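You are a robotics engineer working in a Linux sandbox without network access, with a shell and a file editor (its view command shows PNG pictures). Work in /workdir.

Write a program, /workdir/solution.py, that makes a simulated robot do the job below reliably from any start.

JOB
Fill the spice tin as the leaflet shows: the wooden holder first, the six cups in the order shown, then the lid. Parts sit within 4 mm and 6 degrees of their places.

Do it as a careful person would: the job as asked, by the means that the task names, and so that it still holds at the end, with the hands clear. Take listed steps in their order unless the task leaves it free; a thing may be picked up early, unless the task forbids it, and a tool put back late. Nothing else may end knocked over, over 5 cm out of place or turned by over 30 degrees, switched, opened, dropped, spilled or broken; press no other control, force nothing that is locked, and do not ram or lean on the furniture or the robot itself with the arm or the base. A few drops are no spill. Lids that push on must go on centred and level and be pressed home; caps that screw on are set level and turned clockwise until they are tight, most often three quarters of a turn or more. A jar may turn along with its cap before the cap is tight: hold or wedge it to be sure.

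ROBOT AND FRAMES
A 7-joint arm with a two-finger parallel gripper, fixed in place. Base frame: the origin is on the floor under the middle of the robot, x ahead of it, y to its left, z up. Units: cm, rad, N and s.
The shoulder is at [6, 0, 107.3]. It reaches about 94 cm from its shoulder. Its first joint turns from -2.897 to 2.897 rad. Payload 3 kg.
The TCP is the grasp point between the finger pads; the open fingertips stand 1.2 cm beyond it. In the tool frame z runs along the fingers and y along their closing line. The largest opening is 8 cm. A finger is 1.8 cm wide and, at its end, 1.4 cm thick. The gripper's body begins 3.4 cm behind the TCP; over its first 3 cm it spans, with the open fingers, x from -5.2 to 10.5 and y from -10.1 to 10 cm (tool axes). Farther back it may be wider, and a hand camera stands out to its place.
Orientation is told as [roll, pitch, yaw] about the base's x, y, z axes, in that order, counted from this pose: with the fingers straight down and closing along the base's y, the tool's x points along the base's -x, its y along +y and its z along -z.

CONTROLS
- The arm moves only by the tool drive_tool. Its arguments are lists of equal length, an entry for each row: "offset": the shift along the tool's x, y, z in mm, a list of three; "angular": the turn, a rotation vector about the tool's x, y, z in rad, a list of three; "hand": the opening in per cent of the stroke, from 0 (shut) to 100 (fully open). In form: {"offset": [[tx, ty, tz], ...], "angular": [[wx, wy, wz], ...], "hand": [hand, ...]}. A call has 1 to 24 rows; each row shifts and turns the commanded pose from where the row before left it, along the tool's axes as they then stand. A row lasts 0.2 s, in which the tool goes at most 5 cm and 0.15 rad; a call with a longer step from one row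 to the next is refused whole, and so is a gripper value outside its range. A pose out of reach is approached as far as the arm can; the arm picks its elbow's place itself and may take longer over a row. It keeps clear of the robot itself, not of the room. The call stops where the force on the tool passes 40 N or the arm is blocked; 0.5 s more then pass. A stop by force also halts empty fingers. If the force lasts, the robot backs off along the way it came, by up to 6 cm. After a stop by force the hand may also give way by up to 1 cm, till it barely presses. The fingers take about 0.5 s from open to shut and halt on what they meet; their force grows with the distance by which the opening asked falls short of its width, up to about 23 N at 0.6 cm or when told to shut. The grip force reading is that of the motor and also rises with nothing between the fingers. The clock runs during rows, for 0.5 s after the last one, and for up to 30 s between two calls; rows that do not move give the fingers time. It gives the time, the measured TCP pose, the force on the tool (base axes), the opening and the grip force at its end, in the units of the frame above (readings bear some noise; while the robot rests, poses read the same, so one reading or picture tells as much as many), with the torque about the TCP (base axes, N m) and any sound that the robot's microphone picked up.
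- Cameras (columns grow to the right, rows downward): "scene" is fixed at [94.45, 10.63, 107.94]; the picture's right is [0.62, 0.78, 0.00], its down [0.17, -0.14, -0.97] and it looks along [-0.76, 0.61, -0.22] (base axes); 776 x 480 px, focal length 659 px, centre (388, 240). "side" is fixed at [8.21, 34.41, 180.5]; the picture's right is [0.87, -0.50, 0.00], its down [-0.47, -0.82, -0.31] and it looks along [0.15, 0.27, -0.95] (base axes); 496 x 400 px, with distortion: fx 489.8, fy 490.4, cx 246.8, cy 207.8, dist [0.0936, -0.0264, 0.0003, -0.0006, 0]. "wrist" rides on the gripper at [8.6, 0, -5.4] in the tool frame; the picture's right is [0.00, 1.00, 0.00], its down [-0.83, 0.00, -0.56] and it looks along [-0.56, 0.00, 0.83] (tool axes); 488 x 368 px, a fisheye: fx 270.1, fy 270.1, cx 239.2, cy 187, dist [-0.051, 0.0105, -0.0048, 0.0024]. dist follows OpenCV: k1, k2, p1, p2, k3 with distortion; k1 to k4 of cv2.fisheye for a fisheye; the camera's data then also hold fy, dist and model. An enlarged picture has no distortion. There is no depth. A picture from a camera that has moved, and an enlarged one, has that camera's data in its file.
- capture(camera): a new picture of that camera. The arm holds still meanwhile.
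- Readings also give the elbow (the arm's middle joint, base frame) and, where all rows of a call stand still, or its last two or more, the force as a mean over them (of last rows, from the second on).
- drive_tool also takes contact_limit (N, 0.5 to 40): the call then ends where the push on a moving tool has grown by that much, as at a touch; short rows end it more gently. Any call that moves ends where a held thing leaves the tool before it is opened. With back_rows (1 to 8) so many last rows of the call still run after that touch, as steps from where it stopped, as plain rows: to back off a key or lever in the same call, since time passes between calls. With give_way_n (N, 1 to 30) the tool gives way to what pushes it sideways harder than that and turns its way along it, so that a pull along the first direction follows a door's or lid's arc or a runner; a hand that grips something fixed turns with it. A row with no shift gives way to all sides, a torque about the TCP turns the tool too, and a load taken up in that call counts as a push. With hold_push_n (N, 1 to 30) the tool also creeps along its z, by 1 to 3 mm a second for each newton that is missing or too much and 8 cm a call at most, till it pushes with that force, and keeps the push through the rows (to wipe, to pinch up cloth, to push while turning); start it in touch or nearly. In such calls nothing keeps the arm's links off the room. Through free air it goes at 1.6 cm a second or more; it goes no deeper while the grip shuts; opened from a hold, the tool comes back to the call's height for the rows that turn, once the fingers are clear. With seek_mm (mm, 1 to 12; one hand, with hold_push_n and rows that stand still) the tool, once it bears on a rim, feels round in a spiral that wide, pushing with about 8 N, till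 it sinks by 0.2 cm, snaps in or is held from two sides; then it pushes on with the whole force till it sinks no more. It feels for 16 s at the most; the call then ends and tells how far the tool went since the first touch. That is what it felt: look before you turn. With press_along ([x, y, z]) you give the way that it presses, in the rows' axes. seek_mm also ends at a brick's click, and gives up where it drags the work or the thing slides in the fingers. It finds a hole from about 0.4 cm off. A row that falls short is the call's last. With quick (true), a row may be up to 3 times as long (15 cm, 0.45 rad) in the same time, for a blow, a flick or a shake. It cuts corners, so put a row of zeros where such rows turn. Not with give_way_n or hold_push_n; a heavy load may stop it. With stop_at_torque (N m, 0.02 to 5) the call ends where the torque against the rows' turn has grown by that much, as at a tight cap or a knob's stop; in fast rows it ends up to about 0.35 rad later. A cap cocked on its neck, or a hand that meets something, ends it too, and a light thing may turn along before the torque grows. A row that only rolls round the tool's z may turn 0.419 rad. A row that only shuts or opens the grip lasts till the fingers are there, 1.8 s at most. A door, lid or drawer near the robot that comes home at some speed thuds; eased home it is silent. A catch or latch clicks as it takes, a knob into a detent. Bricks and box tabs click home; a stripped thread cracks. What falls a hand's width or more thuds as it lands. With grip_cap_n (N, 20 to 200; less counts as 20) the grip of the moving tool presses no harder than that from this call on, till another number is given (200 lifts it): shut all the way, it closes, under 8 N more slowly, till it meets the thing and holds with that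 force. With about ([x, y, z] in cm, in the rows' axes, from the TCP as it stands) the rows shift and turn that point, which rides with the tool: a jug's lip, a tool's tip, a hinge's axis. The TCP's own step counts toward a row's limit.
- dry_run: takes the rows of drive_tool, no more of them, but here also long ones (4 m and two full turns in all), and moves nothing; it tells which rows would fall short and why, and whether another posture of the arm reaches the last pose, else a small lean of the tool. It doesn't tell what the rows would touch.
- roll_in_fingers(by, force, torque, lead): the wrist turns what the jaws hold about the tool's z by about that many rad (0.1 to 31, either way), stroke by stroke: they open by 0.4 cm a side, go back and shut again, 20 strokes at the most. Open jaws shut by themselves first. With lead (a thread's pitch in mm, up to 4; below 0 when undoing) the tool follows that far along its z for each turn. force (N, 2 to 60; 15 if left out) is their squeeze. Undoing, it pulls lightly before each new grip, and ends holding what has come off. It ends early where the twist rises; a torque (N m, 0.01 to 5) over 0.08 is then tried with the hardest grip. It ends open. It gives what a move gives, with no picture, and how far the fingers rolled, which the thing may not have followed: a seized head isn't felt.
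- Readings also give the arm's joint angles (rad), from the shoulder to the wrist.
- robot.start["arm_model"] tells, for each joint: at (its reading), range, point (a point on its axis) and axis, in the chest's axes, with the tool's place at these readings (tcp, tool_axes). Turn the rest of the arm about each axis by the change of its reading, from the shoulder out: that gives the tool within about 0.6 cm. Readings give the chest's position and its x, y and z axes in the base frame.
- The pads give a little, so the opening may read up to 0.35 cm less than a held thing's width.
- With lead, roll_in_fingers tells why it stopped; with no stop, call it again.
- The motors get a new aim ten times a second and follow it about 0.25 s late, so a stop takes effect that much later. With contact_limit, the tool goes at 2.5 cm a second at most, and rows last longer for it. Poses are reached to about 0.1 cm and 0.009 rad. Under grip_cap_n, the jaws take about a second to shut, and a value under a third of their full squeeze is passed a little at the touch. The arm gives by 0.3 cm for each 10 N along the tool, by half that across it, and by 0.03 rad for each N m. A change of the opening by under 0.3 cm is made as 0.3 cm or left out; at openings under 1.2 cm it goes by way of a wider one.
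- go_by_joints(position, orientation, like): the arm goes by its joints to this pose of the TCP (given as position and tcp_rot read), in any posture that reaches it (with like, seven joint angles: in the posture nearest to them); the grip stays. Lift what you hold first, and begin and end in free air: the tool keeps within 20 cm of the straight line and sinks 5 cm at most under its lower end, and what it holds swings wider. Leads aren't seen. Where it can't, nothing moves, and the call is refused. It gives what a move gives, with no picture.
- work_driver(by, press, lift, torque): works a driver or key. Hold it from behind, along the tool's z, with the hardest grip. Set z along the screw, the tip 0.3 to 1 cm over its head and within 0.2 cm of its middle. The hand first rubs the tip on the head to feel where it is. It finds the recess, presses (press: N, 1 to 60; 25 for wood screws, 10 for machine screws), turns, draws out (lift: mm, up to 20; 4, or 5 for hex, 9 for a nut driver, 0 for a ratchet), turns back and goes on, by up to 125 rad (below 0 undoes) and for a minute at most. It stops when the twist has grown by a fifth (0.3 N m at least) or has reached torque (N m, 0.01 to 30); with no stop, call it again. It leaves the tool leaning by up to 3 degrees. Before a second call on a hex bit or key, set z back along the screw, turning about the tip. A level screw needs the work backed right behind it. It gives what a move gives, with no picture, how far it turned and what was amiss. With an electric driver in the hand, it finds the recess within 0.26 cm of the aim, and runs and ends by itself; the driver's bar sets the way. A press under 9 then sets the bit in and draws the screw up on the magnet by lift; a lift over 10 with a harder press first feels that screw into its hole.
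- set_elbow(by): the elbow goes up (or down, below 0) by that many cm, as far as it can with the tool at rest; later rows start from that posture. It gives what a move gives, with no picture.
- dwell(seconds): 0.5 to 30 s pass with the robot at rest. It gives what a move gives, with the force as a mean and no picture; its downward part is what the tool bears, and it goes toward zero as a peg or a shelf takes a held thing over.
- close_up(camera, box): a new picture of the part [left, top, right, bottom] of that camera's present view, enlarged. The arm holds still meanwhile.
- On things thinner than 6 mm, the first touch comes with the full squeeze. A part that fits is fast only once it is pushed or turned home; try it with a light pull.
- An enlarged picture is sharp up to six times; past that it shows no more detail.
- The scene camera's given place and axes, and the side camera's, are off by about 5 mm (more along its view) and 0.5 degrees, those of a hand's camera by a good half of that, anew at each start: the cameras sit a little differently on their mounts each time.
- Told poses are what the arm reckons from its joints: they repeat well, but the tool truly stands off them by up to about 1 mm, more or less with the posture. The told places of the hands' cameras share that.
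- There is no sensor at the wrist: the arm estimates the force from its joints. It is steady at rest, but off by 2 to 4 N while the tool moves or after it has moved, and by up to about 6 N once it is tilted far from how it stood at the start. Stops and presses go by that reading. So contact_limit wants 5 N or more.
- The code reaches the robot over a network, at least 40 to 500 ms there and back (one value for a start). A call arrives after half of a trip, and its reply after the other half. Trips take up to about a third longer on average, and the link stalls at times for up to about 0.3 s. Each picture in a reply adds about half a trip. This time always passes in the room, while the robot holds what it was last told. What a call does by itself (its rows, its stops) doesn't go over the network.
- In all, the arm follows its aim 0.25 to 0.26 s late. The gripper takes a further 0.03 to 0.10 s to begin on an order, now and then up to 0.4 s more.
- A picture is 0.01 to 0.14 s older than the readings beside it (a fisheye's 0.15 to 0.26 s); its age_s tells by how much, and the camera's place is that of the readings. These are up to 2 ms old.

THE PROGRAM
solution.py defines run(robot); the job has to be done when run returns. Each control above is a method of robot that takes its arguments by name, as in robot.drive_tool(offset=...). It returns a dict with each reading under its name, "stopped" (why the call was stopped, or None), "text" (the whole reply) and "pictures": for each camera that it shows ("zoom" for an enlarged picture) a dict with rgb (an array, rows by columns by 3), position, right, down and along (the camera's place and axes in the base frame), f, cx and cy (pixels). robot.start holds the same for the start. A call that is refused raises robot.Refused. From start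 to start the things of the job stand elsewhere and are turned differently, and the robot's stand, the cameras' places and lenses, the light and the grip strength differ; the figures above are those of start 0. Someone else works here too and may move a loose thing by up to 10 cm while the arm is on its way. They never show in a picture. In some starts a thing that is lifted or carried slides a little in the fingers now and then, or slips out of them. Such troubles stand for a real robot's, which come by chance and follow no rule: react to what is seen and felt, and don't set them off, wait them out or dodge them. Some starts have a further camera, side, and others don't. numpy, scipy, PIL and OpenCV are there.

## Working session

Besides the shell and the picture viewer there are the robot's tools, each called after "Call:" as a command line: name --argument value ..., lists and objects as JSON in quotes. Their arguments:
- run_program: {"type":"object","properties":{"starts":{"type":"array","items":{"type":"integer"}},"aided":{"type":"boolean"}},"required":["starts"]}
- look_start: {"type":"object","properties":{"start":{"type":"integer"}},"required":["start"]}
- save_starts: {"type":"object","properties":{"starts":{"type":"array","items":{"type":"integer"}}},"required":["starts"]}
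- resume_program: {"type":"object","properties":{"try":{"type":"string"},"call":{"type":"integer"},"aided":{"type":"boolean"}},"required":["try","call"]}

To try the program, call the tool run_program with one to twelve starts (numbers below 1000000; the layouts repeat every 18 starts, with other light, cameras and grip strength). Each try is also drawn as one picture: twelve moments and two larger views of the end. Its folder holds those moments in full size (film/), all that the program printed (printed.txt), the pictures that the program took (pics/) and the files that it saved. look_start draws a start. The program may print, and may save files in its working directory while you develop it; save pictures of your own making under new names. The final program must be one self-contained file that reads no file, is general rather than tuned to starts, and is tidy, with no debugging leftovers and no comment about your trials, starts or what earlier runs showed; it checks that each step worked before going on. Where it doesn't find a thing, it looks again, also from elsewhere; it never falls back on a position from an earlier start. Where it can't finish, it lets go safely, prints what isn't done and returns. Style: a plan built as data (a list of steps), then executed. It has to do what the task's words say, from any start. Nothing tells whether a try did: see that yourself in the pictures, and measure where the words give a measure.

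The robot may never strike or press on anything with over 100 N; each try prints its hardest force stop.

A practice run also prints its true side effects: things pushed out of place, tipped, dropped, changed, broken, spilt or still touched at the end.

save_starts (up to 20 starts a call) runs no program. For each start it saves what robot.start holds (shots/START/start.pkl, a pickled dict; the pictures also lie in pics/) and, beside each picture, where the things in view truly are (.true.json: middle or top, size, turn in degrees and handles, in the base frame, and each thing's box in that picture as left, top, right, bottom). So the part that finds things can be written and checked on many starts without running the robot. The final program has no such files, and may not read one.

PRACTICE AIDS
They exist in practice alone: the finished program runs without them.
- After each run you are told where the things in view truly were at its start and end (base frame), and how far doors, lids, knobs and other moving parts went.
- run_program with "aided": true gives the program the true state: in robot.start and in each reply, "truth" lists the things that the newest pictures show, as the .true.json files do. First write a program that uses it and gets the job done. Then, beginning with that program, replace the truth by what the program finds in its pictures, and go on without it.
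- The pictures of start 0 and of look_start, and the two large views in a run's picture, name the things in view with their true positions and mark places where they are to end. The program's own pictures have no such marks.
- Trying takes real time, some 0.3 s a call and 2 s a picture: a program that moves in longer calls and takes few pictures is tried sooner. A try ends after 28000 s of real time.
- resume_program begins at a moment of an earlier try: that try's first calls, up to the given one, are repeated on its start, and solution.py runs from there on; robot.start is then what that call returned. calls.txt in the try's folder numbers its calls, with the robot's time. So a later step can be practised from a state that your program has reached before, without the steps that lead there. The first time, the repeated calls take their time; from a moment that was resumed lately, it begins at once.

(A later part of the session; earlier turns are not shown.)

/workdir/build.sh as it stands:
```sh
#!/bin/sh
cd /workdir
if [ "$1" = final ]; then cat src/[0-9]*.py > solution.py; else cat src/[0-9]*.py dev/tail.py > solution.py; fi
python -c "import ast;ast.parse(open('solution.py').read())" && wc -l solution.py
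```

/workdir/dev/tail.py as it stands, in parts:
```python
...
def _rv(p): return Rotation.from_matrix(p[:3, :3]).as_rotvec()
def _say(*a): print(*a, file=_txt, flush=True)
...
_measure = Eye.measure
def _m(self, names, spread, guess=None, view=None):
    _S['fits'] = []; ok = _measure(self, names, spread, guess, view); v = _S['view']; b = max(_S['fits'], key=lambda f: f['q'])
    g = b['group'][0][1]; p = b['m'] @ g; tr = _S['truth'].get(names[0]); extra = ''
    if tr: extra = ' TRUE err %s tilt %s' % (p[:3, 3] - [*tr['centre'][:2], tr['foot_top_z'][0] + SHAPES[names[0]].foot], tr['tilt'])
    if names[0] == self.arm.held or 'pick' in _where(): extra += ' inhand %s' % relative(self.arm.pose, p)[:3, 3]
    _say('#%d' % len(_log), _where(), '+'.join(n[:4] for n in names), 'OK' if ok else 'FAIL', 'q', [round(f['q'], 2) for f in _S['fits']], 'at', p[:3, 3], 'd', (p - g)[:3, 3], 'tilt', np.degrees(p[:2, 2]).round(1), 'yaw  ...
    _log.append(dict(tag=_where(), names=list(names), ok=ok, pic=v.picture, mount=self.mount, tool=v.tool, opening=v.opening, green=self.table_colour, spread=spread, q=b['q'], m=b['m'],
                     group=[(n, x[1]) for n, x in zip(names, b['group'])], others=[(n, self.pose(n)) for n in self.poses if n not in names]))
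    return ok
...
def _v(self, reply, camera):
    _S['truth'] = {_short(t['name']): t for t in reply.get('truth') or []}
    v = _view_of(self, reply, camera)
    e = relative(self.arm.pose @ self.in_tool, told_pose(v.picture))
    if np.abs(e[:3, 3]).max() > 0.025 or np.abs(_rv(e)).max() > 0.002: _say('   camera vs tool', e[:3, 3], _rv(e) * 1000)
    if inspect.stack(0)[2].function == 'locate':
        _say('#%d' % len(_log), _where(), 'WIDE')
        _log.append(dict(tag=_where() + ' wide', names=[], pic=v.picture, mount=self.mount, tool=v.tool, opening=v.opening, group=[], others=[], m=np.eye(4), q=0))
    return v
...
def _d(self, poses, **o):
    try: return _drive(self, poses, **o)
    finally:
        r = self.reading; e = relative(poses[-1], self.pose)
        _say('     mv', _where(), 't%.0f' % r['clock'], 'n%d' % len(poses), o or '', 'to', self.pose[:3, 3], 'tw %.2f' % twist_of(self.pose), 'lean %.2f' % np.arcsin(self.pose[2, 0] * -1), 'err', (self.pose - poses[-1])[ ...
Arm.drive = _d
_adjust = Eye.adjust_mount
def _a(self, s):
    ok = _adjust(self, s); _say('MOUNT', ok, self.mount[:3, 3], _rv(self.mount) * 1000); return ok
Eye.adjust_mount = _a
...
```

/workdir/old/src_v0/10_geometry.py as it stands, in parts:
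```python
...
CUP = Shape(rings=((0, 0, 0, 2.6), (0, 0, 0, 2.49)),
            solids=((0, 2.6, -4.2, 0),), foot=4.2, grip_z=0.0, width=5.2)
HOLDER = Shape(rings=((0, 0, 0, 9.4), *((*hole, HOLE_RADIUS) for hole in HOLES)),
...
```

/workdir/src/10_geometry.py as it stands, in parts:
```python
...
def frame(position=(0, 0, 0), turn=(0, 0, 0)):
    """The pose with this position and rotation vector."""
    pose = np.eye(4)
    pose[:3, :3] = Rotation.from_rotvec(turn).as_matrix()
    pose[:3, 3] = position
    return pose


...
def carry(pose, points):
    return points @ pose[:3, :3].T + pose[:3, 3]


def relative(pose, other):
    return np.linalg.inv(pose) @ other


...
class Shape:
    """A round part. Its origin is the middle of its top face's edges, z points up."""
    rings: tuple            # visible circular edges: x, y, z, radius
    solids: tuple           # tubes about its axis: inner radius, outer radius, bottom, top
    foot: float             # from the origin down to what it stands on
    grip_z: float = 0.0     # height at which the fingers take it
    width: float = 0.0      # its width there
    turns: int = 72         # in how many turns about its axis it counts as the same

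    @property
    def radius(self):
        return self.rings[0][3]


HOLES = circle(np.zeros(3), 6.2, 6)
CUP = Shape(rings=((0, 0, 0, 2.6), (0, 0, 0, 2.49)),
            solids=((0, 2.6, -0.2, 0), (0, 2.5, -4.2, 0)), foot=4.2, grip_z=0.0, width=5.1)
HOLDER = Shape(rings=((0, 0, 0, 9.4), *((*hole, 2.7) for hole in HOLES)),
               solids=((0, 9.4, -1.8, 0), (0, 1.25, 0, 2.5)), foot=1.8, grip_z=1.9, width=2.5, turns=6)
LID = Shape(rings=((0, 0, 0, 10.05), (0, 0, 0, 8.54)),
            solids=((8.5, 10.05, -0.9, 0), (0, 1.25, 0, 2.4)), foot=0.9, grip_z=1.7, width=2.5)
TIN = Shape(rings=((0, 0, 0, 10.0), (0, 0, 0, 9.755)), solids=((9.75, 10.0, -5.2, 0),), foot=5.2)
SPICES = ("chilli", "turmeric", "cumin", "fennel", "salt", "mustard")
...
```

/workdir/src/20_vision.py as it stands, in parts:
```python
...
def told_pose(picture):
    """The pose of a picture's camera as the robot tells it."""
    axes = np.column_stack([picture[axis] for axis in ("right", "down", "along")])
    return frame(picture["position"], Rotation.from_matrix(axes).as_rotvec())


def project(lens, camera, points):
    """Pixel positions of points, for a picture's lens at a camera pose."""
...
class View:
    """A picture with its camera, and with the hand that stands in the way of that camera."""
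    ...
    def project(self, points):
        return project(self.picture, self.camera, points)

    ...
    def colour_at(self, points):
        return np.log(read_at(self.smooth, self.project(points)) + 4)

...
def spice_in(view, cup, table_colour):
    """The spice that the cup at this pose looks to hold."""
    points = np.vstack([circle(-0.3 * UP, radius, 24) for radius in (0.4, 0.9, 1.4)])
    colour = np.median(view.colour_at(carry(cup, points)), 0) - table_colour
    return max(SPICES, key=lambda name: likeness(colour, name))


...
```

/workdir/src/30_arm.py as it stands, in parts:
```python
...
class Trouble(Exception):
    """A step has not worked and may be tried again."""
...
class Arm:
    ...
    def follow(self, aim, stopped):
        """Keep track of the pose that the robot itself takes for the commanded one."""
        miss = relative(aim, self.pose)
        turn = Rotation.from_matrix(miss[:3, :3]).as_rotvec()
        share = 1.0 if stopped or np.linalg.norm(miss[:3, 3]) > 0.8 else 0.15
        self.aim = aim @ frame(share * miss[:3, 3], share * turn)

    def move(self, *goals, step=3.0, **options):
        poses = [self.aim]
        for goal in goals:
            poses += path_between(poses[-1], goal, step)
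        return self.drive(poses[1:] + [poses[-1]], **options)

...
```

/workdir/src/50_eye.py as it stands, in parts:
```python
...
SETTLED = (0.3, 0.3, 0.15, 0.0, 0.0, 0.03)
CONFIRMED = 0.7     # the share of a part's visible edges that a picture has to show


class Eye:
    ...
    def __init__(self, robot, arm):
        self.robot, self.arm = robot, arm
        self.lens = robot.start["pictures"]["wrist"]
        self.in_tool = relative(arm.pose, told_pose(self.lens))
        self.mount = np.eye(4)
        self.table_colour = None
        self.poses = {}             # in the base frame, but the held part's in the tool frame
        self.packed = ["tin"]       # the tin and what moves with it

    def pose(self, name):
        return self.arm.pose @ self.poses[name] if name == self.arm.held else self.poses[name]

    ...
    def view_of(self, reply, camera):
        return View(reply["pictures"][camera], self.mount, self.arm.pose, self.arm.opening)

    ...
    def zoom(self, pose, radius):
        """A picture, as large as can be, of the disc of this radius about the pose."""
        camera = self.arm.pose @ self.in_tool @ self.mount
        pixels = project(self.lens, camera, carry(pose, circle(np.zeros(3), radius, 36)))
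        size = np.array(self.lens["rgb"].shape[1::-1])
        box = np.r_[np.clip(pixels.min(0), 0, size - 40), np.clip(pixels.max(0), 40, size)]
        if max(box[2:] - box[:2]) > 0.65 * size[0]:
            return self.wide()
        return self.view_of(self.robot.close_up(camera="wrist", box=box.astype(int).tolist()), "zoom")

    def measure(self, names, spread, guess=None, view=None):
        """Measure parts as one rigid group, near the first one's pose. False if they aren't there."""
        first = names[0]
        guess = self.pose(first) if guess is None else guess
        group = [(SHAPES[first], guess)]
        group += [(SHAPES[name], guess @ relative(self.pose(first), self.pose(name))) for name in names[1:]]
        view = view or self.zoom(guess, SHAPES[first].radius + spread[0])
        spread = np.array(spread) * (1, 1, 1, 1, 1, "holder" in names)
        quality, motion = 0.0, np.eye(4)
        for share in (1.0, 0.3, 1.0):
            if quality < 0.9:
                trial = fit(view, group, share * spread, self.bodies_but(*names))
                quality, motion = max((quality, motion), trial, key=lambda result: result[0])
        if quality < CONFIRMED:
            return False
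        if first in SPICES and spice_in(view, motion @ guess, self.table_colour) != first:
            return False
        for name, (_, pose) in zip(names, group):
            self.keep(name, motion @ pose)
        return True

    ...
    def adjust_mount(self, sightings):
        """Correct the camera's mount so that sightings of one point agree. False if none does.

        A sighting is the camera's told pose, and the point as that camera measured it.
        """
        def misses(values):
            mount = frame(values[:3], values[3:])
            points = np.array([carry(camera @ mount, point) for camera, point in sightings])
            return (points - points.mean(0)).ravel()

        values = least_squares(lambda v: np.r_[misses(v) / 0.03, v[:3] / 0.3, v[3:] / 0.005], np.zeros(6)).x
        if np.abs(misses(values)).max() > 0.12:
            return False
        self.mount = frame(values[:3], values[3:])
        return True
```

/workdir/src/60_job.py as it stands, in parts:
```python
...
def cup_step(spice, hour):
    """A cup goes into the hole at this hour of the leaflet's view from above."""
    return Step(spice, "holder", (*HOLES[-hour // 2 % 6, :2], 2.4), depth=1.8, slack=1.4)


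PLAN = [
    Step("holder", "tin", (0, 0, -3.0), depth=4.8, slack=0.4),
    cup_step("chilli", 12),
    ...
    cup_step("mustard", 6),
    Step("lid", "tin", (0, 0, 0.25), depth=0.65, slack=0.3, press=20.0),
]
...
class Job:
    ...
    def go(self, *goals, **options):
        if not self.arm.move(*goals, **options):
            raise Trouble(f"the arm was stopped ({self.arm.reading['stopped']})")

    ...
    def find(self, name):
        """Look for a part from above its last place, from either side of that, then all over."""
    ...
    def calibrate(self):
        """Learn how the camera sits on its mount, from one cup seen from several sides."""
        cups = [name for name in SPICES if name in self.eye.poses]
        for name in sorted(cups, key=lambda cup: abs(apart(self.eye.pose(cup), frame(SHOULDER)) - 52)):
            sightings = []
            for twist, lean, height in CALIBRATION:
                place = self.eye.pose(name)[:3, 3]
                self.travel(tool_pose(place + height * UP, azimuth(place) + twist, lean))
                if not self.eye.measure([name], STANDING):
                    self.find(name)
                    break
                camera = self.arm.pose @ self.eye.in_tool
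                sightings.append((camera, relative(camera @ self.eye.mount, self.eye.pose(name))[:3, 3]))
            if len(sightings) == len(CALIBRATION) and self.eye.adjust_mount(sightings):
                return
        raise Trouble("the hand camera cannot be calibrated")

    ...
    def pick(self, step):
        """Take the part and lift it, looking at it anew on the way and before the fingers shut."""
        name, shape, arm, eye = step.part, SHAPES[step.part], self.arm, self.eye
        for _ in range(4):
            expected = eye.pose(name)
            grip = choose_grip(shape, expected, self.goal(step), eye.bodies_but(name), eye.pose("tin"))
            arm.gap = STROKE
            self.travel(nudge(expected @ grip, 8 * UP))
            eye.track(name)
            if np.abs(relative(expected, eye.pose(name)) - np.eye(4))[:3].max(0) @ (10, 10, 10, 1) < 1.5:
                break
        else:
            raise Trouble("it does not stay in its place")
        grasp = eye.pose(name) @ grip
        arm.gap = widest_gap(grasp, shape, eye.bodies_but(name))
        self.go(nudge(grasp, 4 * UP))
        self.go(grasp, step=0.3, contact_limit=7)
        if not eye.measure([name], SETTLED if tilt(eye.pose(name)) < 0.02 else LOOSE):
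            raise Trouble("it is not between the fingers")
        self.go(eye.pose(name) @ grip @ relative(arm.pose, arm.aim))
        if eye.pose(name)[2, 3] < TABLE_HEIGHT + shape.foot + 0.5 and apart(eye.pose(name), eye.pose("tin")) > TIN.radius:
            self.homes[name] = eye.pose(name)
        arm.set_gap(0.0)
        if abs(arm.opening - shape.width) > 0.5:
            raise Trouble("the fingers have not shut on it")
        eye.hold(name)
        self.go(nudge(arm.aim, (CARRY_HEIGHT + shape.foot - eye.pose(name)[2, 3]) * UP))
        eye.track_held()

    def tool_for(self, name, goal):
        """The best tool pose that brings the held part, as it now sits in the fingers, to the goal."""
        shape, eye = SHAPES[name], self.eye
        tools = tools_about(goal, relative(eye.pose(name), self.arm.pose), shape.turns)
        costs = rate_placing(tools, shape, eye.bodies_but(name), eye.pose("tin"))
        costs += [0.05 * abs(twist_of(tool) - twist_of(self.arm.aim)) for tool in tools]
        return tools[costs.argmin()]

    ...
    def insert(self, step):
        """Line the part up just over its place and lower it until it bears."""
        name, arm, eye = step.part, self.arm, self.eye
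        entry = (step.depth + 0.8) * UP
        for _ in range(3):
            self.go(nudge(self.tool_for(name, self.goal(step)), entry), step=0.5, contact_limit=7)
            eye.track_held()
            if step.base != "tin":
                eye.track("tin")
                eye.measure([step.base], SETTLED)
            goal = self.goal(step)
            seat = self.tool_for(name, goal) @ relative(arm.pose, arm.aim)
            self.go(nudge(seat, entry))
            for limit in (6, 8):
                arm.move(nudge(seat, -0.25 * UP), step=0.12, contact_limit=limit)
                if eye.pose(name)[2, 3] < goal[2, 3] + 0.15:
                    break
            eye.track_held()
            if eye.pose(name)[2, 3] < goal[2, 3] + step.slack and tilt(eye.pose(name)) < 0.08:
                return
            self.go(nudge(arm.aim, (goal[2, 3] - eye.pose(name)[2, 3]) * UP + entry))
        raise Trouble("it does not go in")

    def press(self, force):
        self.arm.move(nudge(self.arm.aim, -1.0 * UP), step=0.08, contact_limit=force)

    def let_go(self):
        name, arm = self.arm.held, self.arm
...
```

```bash
cd /workdir && python - <<'EOF'
def sub(p,*pairs):
    s=open(p).read()
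    for a,b in pairs:
        assert a in s,(p,a)
        s=s.replace(a,b)
    open(p,'w').write(s)
sub('src/10_geometry.py',
("solids=((0, 9.4, -1.8, 0), (0, 1.25, 0, 2.5)), foot=1.8, grip_z=1.9","solids=((0, 9.4, -1.6, 0), (0, 1.25, 0, 2.7)), foot=1.6, grip_z=2.0"),
("solids=((8.5, 10.05, -0.9, 0), (0, 1.25, 0, 2.4)), foot=0.9, grip_z=1.7","solids=((8.5, 10.05, -0.7, 0), (0, 1.25, 0, 2.6)), foot=0.7, grip_z=1.9"),
("TIN = Shape(rings=((0, 0, 0, 10.0), (0, 0, 0, 9.755)), solids=((9.75, 10.0, -5.2, 0),), foot=5.2)","TIN = Shape(rings=((0, 0, 0, 10.0), (0, 0, 0, 9.755)), solids=((9.75, 10.0, -5.1, 0),), foot=5.1)"),
("solids=((0, 2.6, -0.2, 0), (0, 2.5, -4.2, 0))","solids=((0, 2.6, -4.2, 0),)"))
sub('src/20_vision.py',
("colour = np.median(view.colour_at(carry(cup, points)), 0) - table_colour","colour = np.percentile(view.colour_at(carry(cup, points)), 70, axis=0) - table_colour"))
sub('src/50_eye.py',
("CONFIRMED = 0.7     # the share of a part's visible edges that a picture has to show\n","# The share of its visible edges that a picture has to show of a known part, and of a new find.\nKNOWN, NEW = 0.55, 0.68\n"),
("        self.in_tool = relative(arm.pose, told_pose(self.lens))\n        self.mount = np.eye(4)\n","        self.mount = relative(arm.pose, told_pose(self.lens))\n"),
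("""        return View(reply["pictures"][camera], self.mount, self.arm.pose, self.arm.opening)""","""        return View(reply["pictures"][camera], self.camera, self.arm.pose, self.arm.opening)"""),
("    def pose(self, name):\n","    @property\n    def camera(self):\n        return self.arm.pose @ self.mount\n\n    def pose(self, name):\n"),
("        camera = self.arm.pose @ self.in_tool @ self.mount\n        pixels = project(self.lens, camera,","        pixels = project(self.lens, self.camera,"),
("""    def measure(self, names, spread, guess=None, view=None):
        \"\"\"Measure parts as one rigid group, near the first one's pose. False if they aren't there.\"\"\"
        first = names[0]
        guess = self.pose(first) if guess is None else guess
""","""    def measure(self, names, spread, new_place=None):
        \"\"\"Measure parts as one rigid group, near the first one's pose. False if they aren't there.\"\"\"
        first, known = names[0], new_place is None
        guess = self.pose(first) if known else new_place
"""),
("view = view or self.zoom","view = self.zoom"),
("if quality < CONFIRMED:","if quality < (KNOWN if known else NEW):"),
("if first in SPICES and spice_in","if not known and first in SPICES and spice_in"),
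("""A sighting is the camera's told pose, and the point as that camera measured it.""","""A sighting is the tool's pose, and the point as the camera measured it from there."""),
("mount = frame(values[:3], values[3:])\n            points = np.array([carry(camera @ mount, point) for camera, point in sightings])","mount = self.mount @ frame(values[:3], values[3:])\n            points = np.array([carry(tool @ mount, point) for tool, point in sightings])"),
("        self.mount = frame(values[:3], values[3:])\n        return True","        self.mount = self.mount @ frame(values[:3], values[3:])\n        return True"))
sub('src/60_job.py',
("2.4), depth=1.8, slack=1.4)","2.6), depth=1.6, slack=1.3)"),
("(0, 0, -3.0), depth=4.8","(0, 0, -3.1), depth=4.8"),
("(0, 0, 0.25), depth=0.65","(0, 0, 0.3), depth=0.6"),
("""                camera = self.arm.pose @ self.eye.in_tool
                sightings.append((camera, relative(camera @ self.eye.mount, self.eye.pose(name))[:3, 3]))""","""                sightings.append((self.arm.pose, relative(self.eye.camera, self.eye.pose(name))[:3, 3]))"""),
("self.go(eye.pose(name) @ grip @ relative(arm.pose, arm.aim))","self.go(eye.pose(name) @ grip)"),
("seat = self.tool_for(name, goal) @ relative(arm.pose, arm.aim)","seat = self.tool_for(name, goal)"))
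sub('dev/tail.py',
("def _m(self, names, spread, guess=None, view=None):","def _m(self, names, spread, guess=None):"),
("_measure(self, names, spread, guess, view)","_measure(self, names, spread, guess)"),
("mount=self.mount,","camera=v.camera,"),
("ok=ok,","ok=ok, new=guess is not None,"),
("""    e = relative(self.arm.pose @ self.in_tool, told_pose(v.picture))
    if np.abs(e[:3, 3]).max() > 0.025 or np.abs(_rv(e)).max() > 0.002: _say('   camera vs tool', e[:3, 3], _rv(e) * 1000)
""",""),
("ok = _adjust(self, s); _say('MOUNT', ok, self.mount[:3, 3], _rv(self.mount) * 1000); return ok","m = self.mount; ok = _adjust(self, s); m = relative(m, self.mount); P = np.array([carry(t @ self.mount, p) for t, p in s]); _say('MOUNT', ok, m[:3, 3], _rv(m) * 1000, 'res %.3f' % np.abs(P - P.mean(0)).max()); return ok"),
("r['stopped'] or ''","(r['stopped'] or '')[:60]"),
("r.get('sound') or ''","[l for l in r['text'].splitlines() if 'sound' in l.lower() or 'heard' in l.lower()] or ''"))
EOF
./build.sh
```

```text
1040 solution.py
```

Call:
run_program --starts '[9,8]' --aided true

```text
start 9: the program ran to its end; ended at 433 s after 235 calls; force stops 0; side effects: none; picture: runs/008_start9/film.png
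truly, at the start (base frame, cm): spice tin middle [26.2, 63.4, 76.6], turned 174.0 degrees; wooden cup holder middle [0.8, 58.8, 76.1], turned -174.0 degrees; turmeric cup middle [35.8, 45.9, 76.1], turned -2.0 degrees; chilli cup middle [-3.2, 42.3, 76.1], turned 178.0 degrees; fennel cup middle [51.4, 41.8, 76.1], turned 49.0 degrees; cumin cup middle [17.5, 43.1, 76.1], turned -74.0 degrees; mustard cup middle [26.0, 47.5, 76.1], turned 169.0 degrees; salt cup middle [6.3, 43.1, 76.1], turned 26.0 degrees; spice tin lid middle [52.0, 61.6, 75.6], turned 173.0 degrees
truly, at the end (base frame, cm): spice tin middle [26.2, 63.4, 76.6], turned 174.0 degrees; wooden cup holder middle [26.2, 63.6, 76.5], turned 147.0 degrees; turmeric cup middle [31.8, 66.3, 76.5], turned -33.0 degrees; chilli cup middle [26.6, 69.8, 76.5], turned 159.0 degrees; fennel cup middle [21.1, 67.0, 76.5], turned 151.0 degrees; cumin cup middle [20.7, 60.9, 76.5], turned 47.0 degrees; mustard cup middle [25.9, 57.5, 76.5], turned 13.0 degrees; salt cup middle [31.4, 60.3, 76.5], turned -103.0 degrees; spice tin lid middle [26.1, 63.5, 80.2], turned -165.0 degrees
The tin is filled and its lid is on.

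start 8: the program ran to its end; ended at 433 s after 236 calls; force stops 0; side effects: none; picture: runs/008_start8/film.png
truly, at the start (base frame, cm): spice tin middle [70.1, 41.5, 76.6], turned -48.0 degrees; wooden cup holder middle [54.1, 69.5, 76.1], turned -100.0 degrees; turmeric cup middle [76.2, 6.1, 76.1], turned 66.0 degrees; chilli cup middle [39.0, 55.9, 76.1], turned 15.0 degrees; fennel cup middle [68.9, 19.6, 76.1], turned 28.0 degrees; cumin cup middle [51.8, 32.7, 76.1], turned 139.0 degrees; mustard cup middle [61.2, 24.3, 76.1], turned 4.0 degrees; salt cup middle [42.6, 42.1, 76.1], turned 34.0 degrees; spice tin lid middle [89.2, 26.4, 75.6], turned -137.0 degrees
truly, at the end (base frame, cm): spice tin middle [70.1, 41.5, 76.6], turned -48.0 degrees; wooden cup holder middle [70.2, 41.5, 76.5], turned -133.0 degrees; turmeric cup middle [76.3, 40.1, 76.5], turned 38.0 degrees; chilli cup middle [74.4, 46.1, 76.5], turned -3.0 degrees; fennel cup middle [68.4, 47.5, 76.5], turned 120.0 degrees; cumin cup middle [64.3, 42.9, 76.5], turned -95.0 degrees; mustard cup middle [66.1, 37.0, 76.5], turned -153.0 degrees; salt cup middle [72.1, 35.6, 76.5], turned -93.0 degrees; spice tin lid middle [70.1, 41.6, 80.2], turned -115.0 degrees
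The tin is filled and its lid is on.
```

```bash
cd /workdir && grep -E 'MOUNT|TROUBLE|FAIL' runs/008_start*/dev.txt | cut -c1-200; for s in 9 8; do tac runs/008_start$s/dev.txt | awk '/check must/{exit} {print}' | tac | cut -c1-200; done
```

```text
runs/008_start8/dev.txt:MOUNT True [-0.06 -0.24 -0.2 ] [-1.27  0.02 -0.93] res 0.026
runs/008_start9/dev.txt:MOUNT True [-0.   -0.04 -0.31] [ 1.02 -0.54  0.38] res 0.025
#89 check tin+hold+chil+turm+cumi+fenn+salt OK q [0.72, 0.71, 0.72] at [26.2  63.53 79.11] d [-0.04  0.03  0.05] tilt [ 0. -0.] yaw -0.3 f270 TRUE err [0.   0.13 0.01] tilt 0
     mv pick t387 n37  to [52.22 61.82 84.55] tw 0.03 lean 0.00 err [ 0.03 -0.06  0.02] 0.003 F [ 0.  -0.7  1.8] op 7.97 j7 -0.09  
#90 pick lid OK q [0.75, 0.75, 0.75] at [52.07 61.66 74.88] d [-0.12 -0.22  0.25] tilt [-0. -0.] yaw -0.0 f288 TRUE err [0.07 0.06 0.18] tilt 0 inhand [0.22 0.05 9.67]
     mv pick t390 n3  to [52.09 61.65 80.76] tw 0.03 lean 0.00 err [ 0.02 -0.01 -0.02] 0.002 F [ 0.3 -1.4 -0.5] op 4.86 j7 -0.11  
     mv pick t394 n17 {'contact_limit': 7} to [52.08 61.65 76.75] tw 0.03 lean 0.00 err [ 0.01 -0.01 -0.03] 0.002 F [-0.2 -0.3  1.4] op 4.86 j7 -0.10  
#91 pick lid OK q [0.73, 0.73, 0.73] at [52.05 61.66 74.9 ] d [-0.02  0.    0.01] tilt [-0. -0.] yaw 0.0 f270 TRUE err [0.05 0.06 0.2 ] tilt 0 inhand [0.01 0.04 1.85]
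     mv pick t396 n2  to [52.08 61.65 76.75] tw 0.03 lean 0.00 err [ 0.03 -0.01 -0.05] 0.002 F [-0.1 -0.4  1.4] op 4.86 j7 -0.10  
     mv pick t398 n2  to [52.08 61.65 76.74] tw 0.03 lean 0.00 err [ 0.03 -0.01 -0.05] 0.002 F [-0.5  0.3  0.9] op 2.46 j7 -0.10  
     mv pick t400 n6  to [52.05 61.63 83.46] tw 0.03 lean 0.00 err [-0.01 -0.03 -0.02] 0.001 F [ 0.  -0.3 -1.8] op 2.46 j7 -0.10  
#92 pick lid OK q [0.82, 0.82, 0.83] at [52.04 61.62 81.61] d [ 0.02 -0.02 -0.01] tilt [-0.1 -0.1] yaw -0.0 f270 TRUE err [0.04 0.12 0.21] tilt 0 inhand [0.01 0.01 1.85]
     mv bring t403 n10  to [33.21 59.1  83.4 ] tw 0.11 lean -0.00 err [ 0.01 -0.03 -0.06] 0.007 F [ 2.2 -1.4 -0.6] op 2.46 j7 -0.17  
#93 bring lid OK q [0.78, 0.78, 0.78] at [33.19 59.08 81.55] d [-0.02  0.   -0.  ] tilt [-0.2  0.3] yaw -0.0 f270 TRUE err [-0.01  0.08  0.25] tilt 0 inhand [0.02 0.02 1.85]
#94 bring tin+hold+chil+turm+cumi+fenn+salt+must OK q [0.71, 0.7, 0.7] at [26.14 63.57 79.1 ] d [-0.06  0.04 -0.01] tilt [ 0. -0.] yaw 0.2 f241 TRUE err [-0.06  0.17 -0.  ] tilt 0
     mv bring t408 n6  to [26.16 63.64 83.39] tw 0.08 lean 0.00 err [-0.    0.05 -0.05] 0.003 F [ 1.4 -2.5  0.5] op 2.46 j7 -0.11  
     mv insert t409 n3 {'contact_limit': 7} to [26.15 63.65 82.55] tw 0.08 lean 0.00 err [-0.01  0.06 -0.1 ] 0.003 F [ 1.3 -0.9  1.4] op 2.46 j7 -0.11  
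#95 insert lid OK q [0.73, 0.73, 0.74] at [26.16 63.65 80.68] d [ 0.03  0.01 -0.02] tilt [-0.1 -0. ] yaw 0.0 f270 TRUE err [0.06 0.15 0.18] tilt 0 inhand [ 0.   -0.    1.87]
     mv insert t412 n2  to [26.14 63.65 82.56] tw 0.08 lean 0.00 err [ 0.    0.07 -0.11] 0.002 F [ 1.3 -0.8  1.5] op 2.46 j7 -0.11  
     mv insert t415 n17 {'contact_limit': 6} to [26.15 63.63 81.33] tw 0.08 lean 0.00 err [0.01 0.05 0.31] 0.002 F [ 0.1 -0.8  0.8] op 2.46 j7 -0.11 stopped in row 14: the force on the tool changed by
#96 insert lid OK q [0.71, 0.7, 0.71] at [26.15 63.63 79.46] d [-0.01 -0.    0.01] tilt [-0.1  0. ] yaw 0.0 f270 TRUE err [0.05 0.13 0.16] tilt 0 inhand [0.01 0.01 1.86]
     mv press t420 n16 {'contact_limit': 20.0} to [26.15 63.64 81.32] tw 0.08 lean 0.00 err [0.   0.01 0.99] 0.000 F [ 0.1 -2.4  4.8] op 2.46 j7 -0.11 stopped in row 14: the force on the tool changed 
     mv let_go t421 n2  to [26.15 63.64 81.32] tw 0.08 lean 0.00 err [0. 0. 0.] 0.001 F [ 0.  -1.7  1.7] op 4.86 j7 -0.11  
     mv let_go t423 n7  to [26.12 63.62 83.25] tw 0.08 lean 0.00 err [-0.03 -0.02 -0.07] 0.001 F [ 0.3 -0.5 -1.1] op 4.86 j7 -0.11  
     mv let_go t425 n6  to [26.17 63.6  91.27] tw 0.08 lean 0.00 err [ 0.02 -0.04 -0.04] 0.001 F [ 0.  -2.  -0.4] op 4.86 j7 -0.10  
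     mv let_go t427 n2  to [26.16 63.6  91.26] tw 0.08 lean 0.00 err [ 0.01 -0.03 -0.04] 0.001 F [ 0.1 -2.  -0.3] op 7.97 j7 -0.10  
#97 check lid OK q [0.79, 0.79, 0.78] at [26.15 63.67 79.42] d [0.   0.03 0.03] tilt [ 0.1 -0.1] yaw 0.0 f334 TRUE err [0.05 0.17 0.12] tilt 0
     mv withdraw/free_hand t429 n2  to [26.16 63.6  91.26] tw 0.08 lean 0.00 err [ 0.01 -0.03 -0.04] 0.001 F [ 0.  -2.  -0.3] op 7.97 j7 -0.10  
     mv withdraw/free_hand t430 n2  to [26.16 63.6  91.26] tw 0.08 lean 0.00 err [ 0.01 -0.02 -0.03] 0.000 F [ 0.  -2.  -0.3] op 7.97 j7 -0.10  
     mv withdraw t433 n12  to [ 23.84  42.37 107.3 ] tw -0.00 lean -0.12 err [-0.03 -0.02  0.  ] 0.002 F [0.9 0.2 1.1] op 7.97 j7 0.01  
#89 check tin+hold+chil+turm+cumi+fenn+salt OK q [0.75, 0.75, 0.76] at [70.19 41.5  79.04] d [-0.06  0.    0.03] tilt [0. 0.] yaw -0.0 f270 TRUE err [ 0.09 -0.   -0.06] tilt 0
     mv pick t384 n13  to [89.49 26.28 84.68] tw 3.09 lean -0.60 err [-0.14 -0.09 -0.04] 0.007 F [-1.4  2.2 -0.4] op 8.0 j7 -2.73  
#90 pick lid OK q [0.89, 0.89, 0.89] at [89.18 26.41 74.79] d [-0.45  0.04 -0.03] tilt [-0.  0.] yaw -0.0 f345 TRUE err [-0.02  0.01  0.09] tilt 0 inhand [-5.82 -0.22  8.  ]
     mv pick t387 n3  to [89.15 26.3  80.69] tw 3.09 lean -0.60 err [-0.03 -0.11  0.  ] 0.005 F [ 0.1  1.7 -1.4] op 4.9 j7 -2.72  
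     mv pick t391 n17 {'contact_limit': 7} to [89.12 26.39 76.6 ] tw 3.09 lean -0.60 err [-0.06 -0.02 -0.09] 0.005 F [ 1.4  1.1 -0.5] op 4.9 j7 -2.75  
#91 pick lid OK q [0.97] at [89.18 26.41 74.82] d [ 0.   -0.    0.03] tilt [0. 0.] yaw -0.0 f270 TRUE err [-0.02  0.01  0.12] tilt 0 inhand [-0.95 -0.01  1.51]
     mv pick t392 n2  to [89.13 26.39 76.61] tw 3.09 lean -0.60 err [-0.05 -0.02 -0.11] 0.007 F [ 1.4  1.  -0.4] op 4.9 j7 -2.75  
     mv pick t394 n2  to [89.13 26.38 76.61] tw 3.09 lean -0.60 err [-0.05 -0.03 -0.09] 0.009 F [ 0.6  1.  -0.3] op 2.48 j7 -2.76  
     mv pick t396 n6  to [89.19 26.33 83.43] tw 3.09 lean -0.60 err [ 0.02 -0.07 -0.04] 0.008 F [ 0.5  1.4 -4.7] op 2.48 j7 -2.73  
#92 pick lid OK q [0.98] at [89.31 26.33 81.64] d [ 0.06 -0.03  0.  ] tilt [ 0.6 -0.1] yaw -0.0 f270 TRUE err [ 0.01 -0.07  0.14] tilt 0 inhand [-0.92  0.04  1.54]
     mv bring t399 n10  to [72.61 33.51 83.32] tw 3.23 lean -0.60 err [-0.   -0.07 -0.04] 0.006 F [ 0.9 -1.2 -2.4] op 2.48 j7 -2.50  
#93 bring lid OK q [1.0] at [72.73 33.54 81.53] d [-0.   -0.01  0.  ] tilt [ 0.1 -0. ] yaw -0.0 f270 TRUE err [ 0.03 -0.06  0.23] tilt 0 inhand [-0.92  0.04  1.54]
#94 bring tin+hold+chil+turm+cumi+fenn+salt+must OK q [0.58, 0.61, 0.61] at [70.16 41.53 79.01] d [-0.03  0.03 -0.03] tilt [0. 0.] yaw -0.0 f270 TRUE err [ 0.06  0.03 -0.09] tilt 0
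     mv bring t403 n6  to [70.04 41.47 83.36] tw 3.21 lean -0.60 err [-0.01 -0.02  0.  ] 0.004 F [ 1.8  1.3 -2.4] op 2.48 j7 -2.50  
     mv insert t404 n3 {'contact_limit': 7} to [70.07 41.48 82.52] tw 3.21 lean -0.60 err [ 0.02 -0.01  0.02] 0.004 F [ 0.2  2.1 -1.3] op 2.48 j7 -2.49  
#95 insert lid OK q [0.96] at [70.16 41.51 80.72] d [-0.02 -0.01 -0.01] tilt [-0.1 -0.1] yaw 0.0 f270 TRUE err [0.06 0.01 0.22] tilt 0 inhand [-0.95  0.04  1.53]
     mv insert t406 n2  to [70.07 41.47 82.52] tw 3.21 lean -0.60 err [-0.01 -0.04  0.01] 0.004 F [ 0.3  2.3 -1.3] op 2.48 j7 -2.49  
     mv insert t410 n17 {'contact_limit': 6} to [70.09 41.53 81.22] tw 3.21 lean -0.60 err [0.01 0.02 0.36] 0.003 F [2.5 1.2 0.2] op 2.48 j7 -2.48 stopped in row 16: the force on the tool changed by a
#96 insert lid OK q [0.95] at [70.17 41.56 79.42] d [-0.    0.01  0.  ] tilt [0.4 0.1] yaw 0.0 f270 TRUE err [-0.03 -0.04  0.12] tilt 0 inhand [-0.95  0.03  1.53]
     mv press t415 n16 {'contact_limit': 20.0} to [70.1  41.55 81.2 ] tw 3.21 lean -0.61 err [0.01 0.02 0.98] 0.009 F [ 0.3 -1.2 13.8] op 2.48 j7 -2.46  
     mv let_go t417 n2  to [70.05 41.55 81.2 ] tw 3.21 lean -0.61 err [-0.05 -0.    0.  ] 0.003 F [ 1.6  0.5 -1.6] op 4.87 j7 -2.45  
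     mv let_go t419 n7  to [70.1  41.52 82.28] tw 3.21 lean -0.60 err [ 0.01 -0.03 -0.92] 0.008 F [ 1.1  0.7 -2.7] op 4.87 j7 -2.48  
     mv let_go t421 n6  to [70.09 41.51 90.29] tw 3.21 lean -0.60 err [-0.01 -0.01  0.01] 0.000 F [ 0.8  0.1 -2.4] op 4.87 j7 -2.59  
     mv let_go t423 n2  to [70.09 41.52 90.3 ] tw 3.21 lean -0.60 err [-0.01  0.    0.02] 0.000 F [ 0.9  0.2 -2.5] op 7.97 j7 -2.59  
#97 check lid OK q [0.9, 0.91] at [70.13 41.58 79.38] d [-0.06 -0.01  0.07] tilt [ 0.5 -0.4] yaw 0.0 f388 TRUE err [ 0.03 -0.02  0.08] tilt 0
     mv withdraw/free_hand t424 n2  to [70.09 41.52 90.3 ] tw 3.21 lean -0.60 err [-0.01  0.    0.02] 0.000 F [ 0.9  0.1 -2.4] op 7.97 j7 -2.59  
     mv withdraw/free_hand t426 n2  to [70.09 41.52 90.3 ] tw 3.21 lean -0.60 err [-0.01  0.    0.01] 0.000 F [ 1.   0.2 -2.4] op 7.97 j7 -2.59  
     mv withdraw t433 n32  to [ 46.49  21.97 107.36] tw 0.00 lean -0.12 err [ 0.11 -0.06  0.06] 0.003 F [ 0.3 -0.4 -0.4] op 7.97 j7 -0.04  
```

View /workdir/runs/008_start8/film.png

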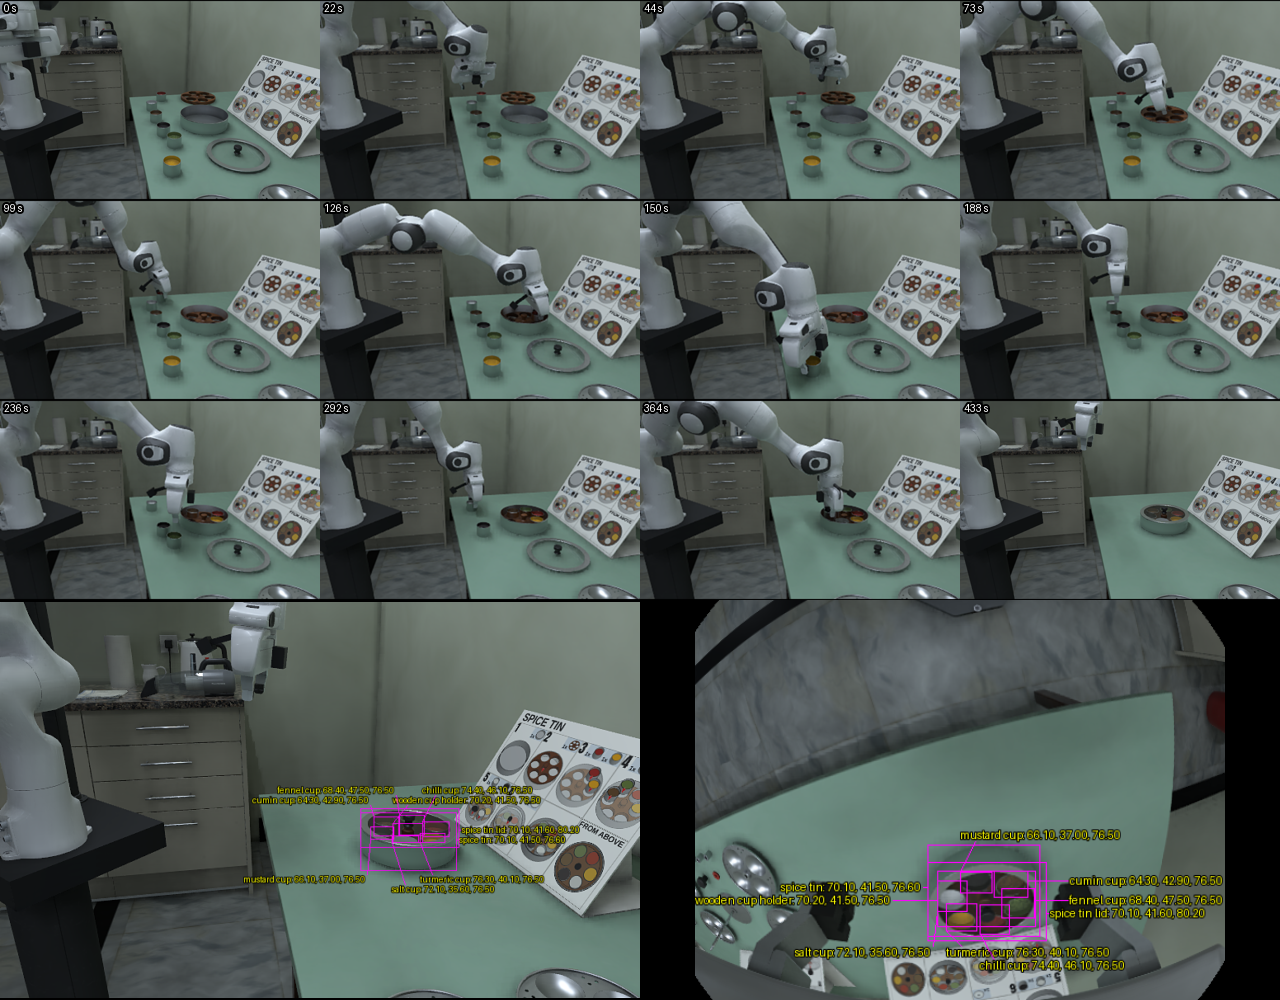

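```bash
cd /workdir && cat > dev/sub.py <<'EOF'
def sub(p,*pairs):
    p='/workdir/'+p; s=open(p).read()
    for a,b in pairs:
        assert a in s,(p,a)
        s=s.replace(a,b)
    open(p,'w').write(s)
EOF
python - <<'EOF'
exec(open('/workdir/dev/sub.py').read())
sub('src/10_geometry.py',("solids=((8.5, 10.05, -0.7, 0), (0, 1.25, 0, 2.6)), foot=0.7, grip_z=1.9","solids=((8.5, 10.05, -0.85, 0), (0, 1.25, 0, 2.45)), foot=0.85, grip_z=1.8"))
sub('src/30_arm.py',("> 0.8 else 0.15","> 1.5 else 0.15"))
sub('src/50_eye.py',("KNOWN, NEW = 0.55, 0.68","KNOWN, NEW = 0.5, 0.66"))
sub('src/60_job.py',("step=0.08, contact_limit=force)\n","step=0.08, contact_limit=force)\n        self.arm.move(self.arm.pose)\n"),
("""                eye.measure([step.base], SETTLED)
""","""                if not eye.measure([step.base], SETTLED):
                    raise Trouble(f"the {step.base}'s holes cannot be made out")
"""))
EOF
./build.sh
```

```text
1042 solution.py
```

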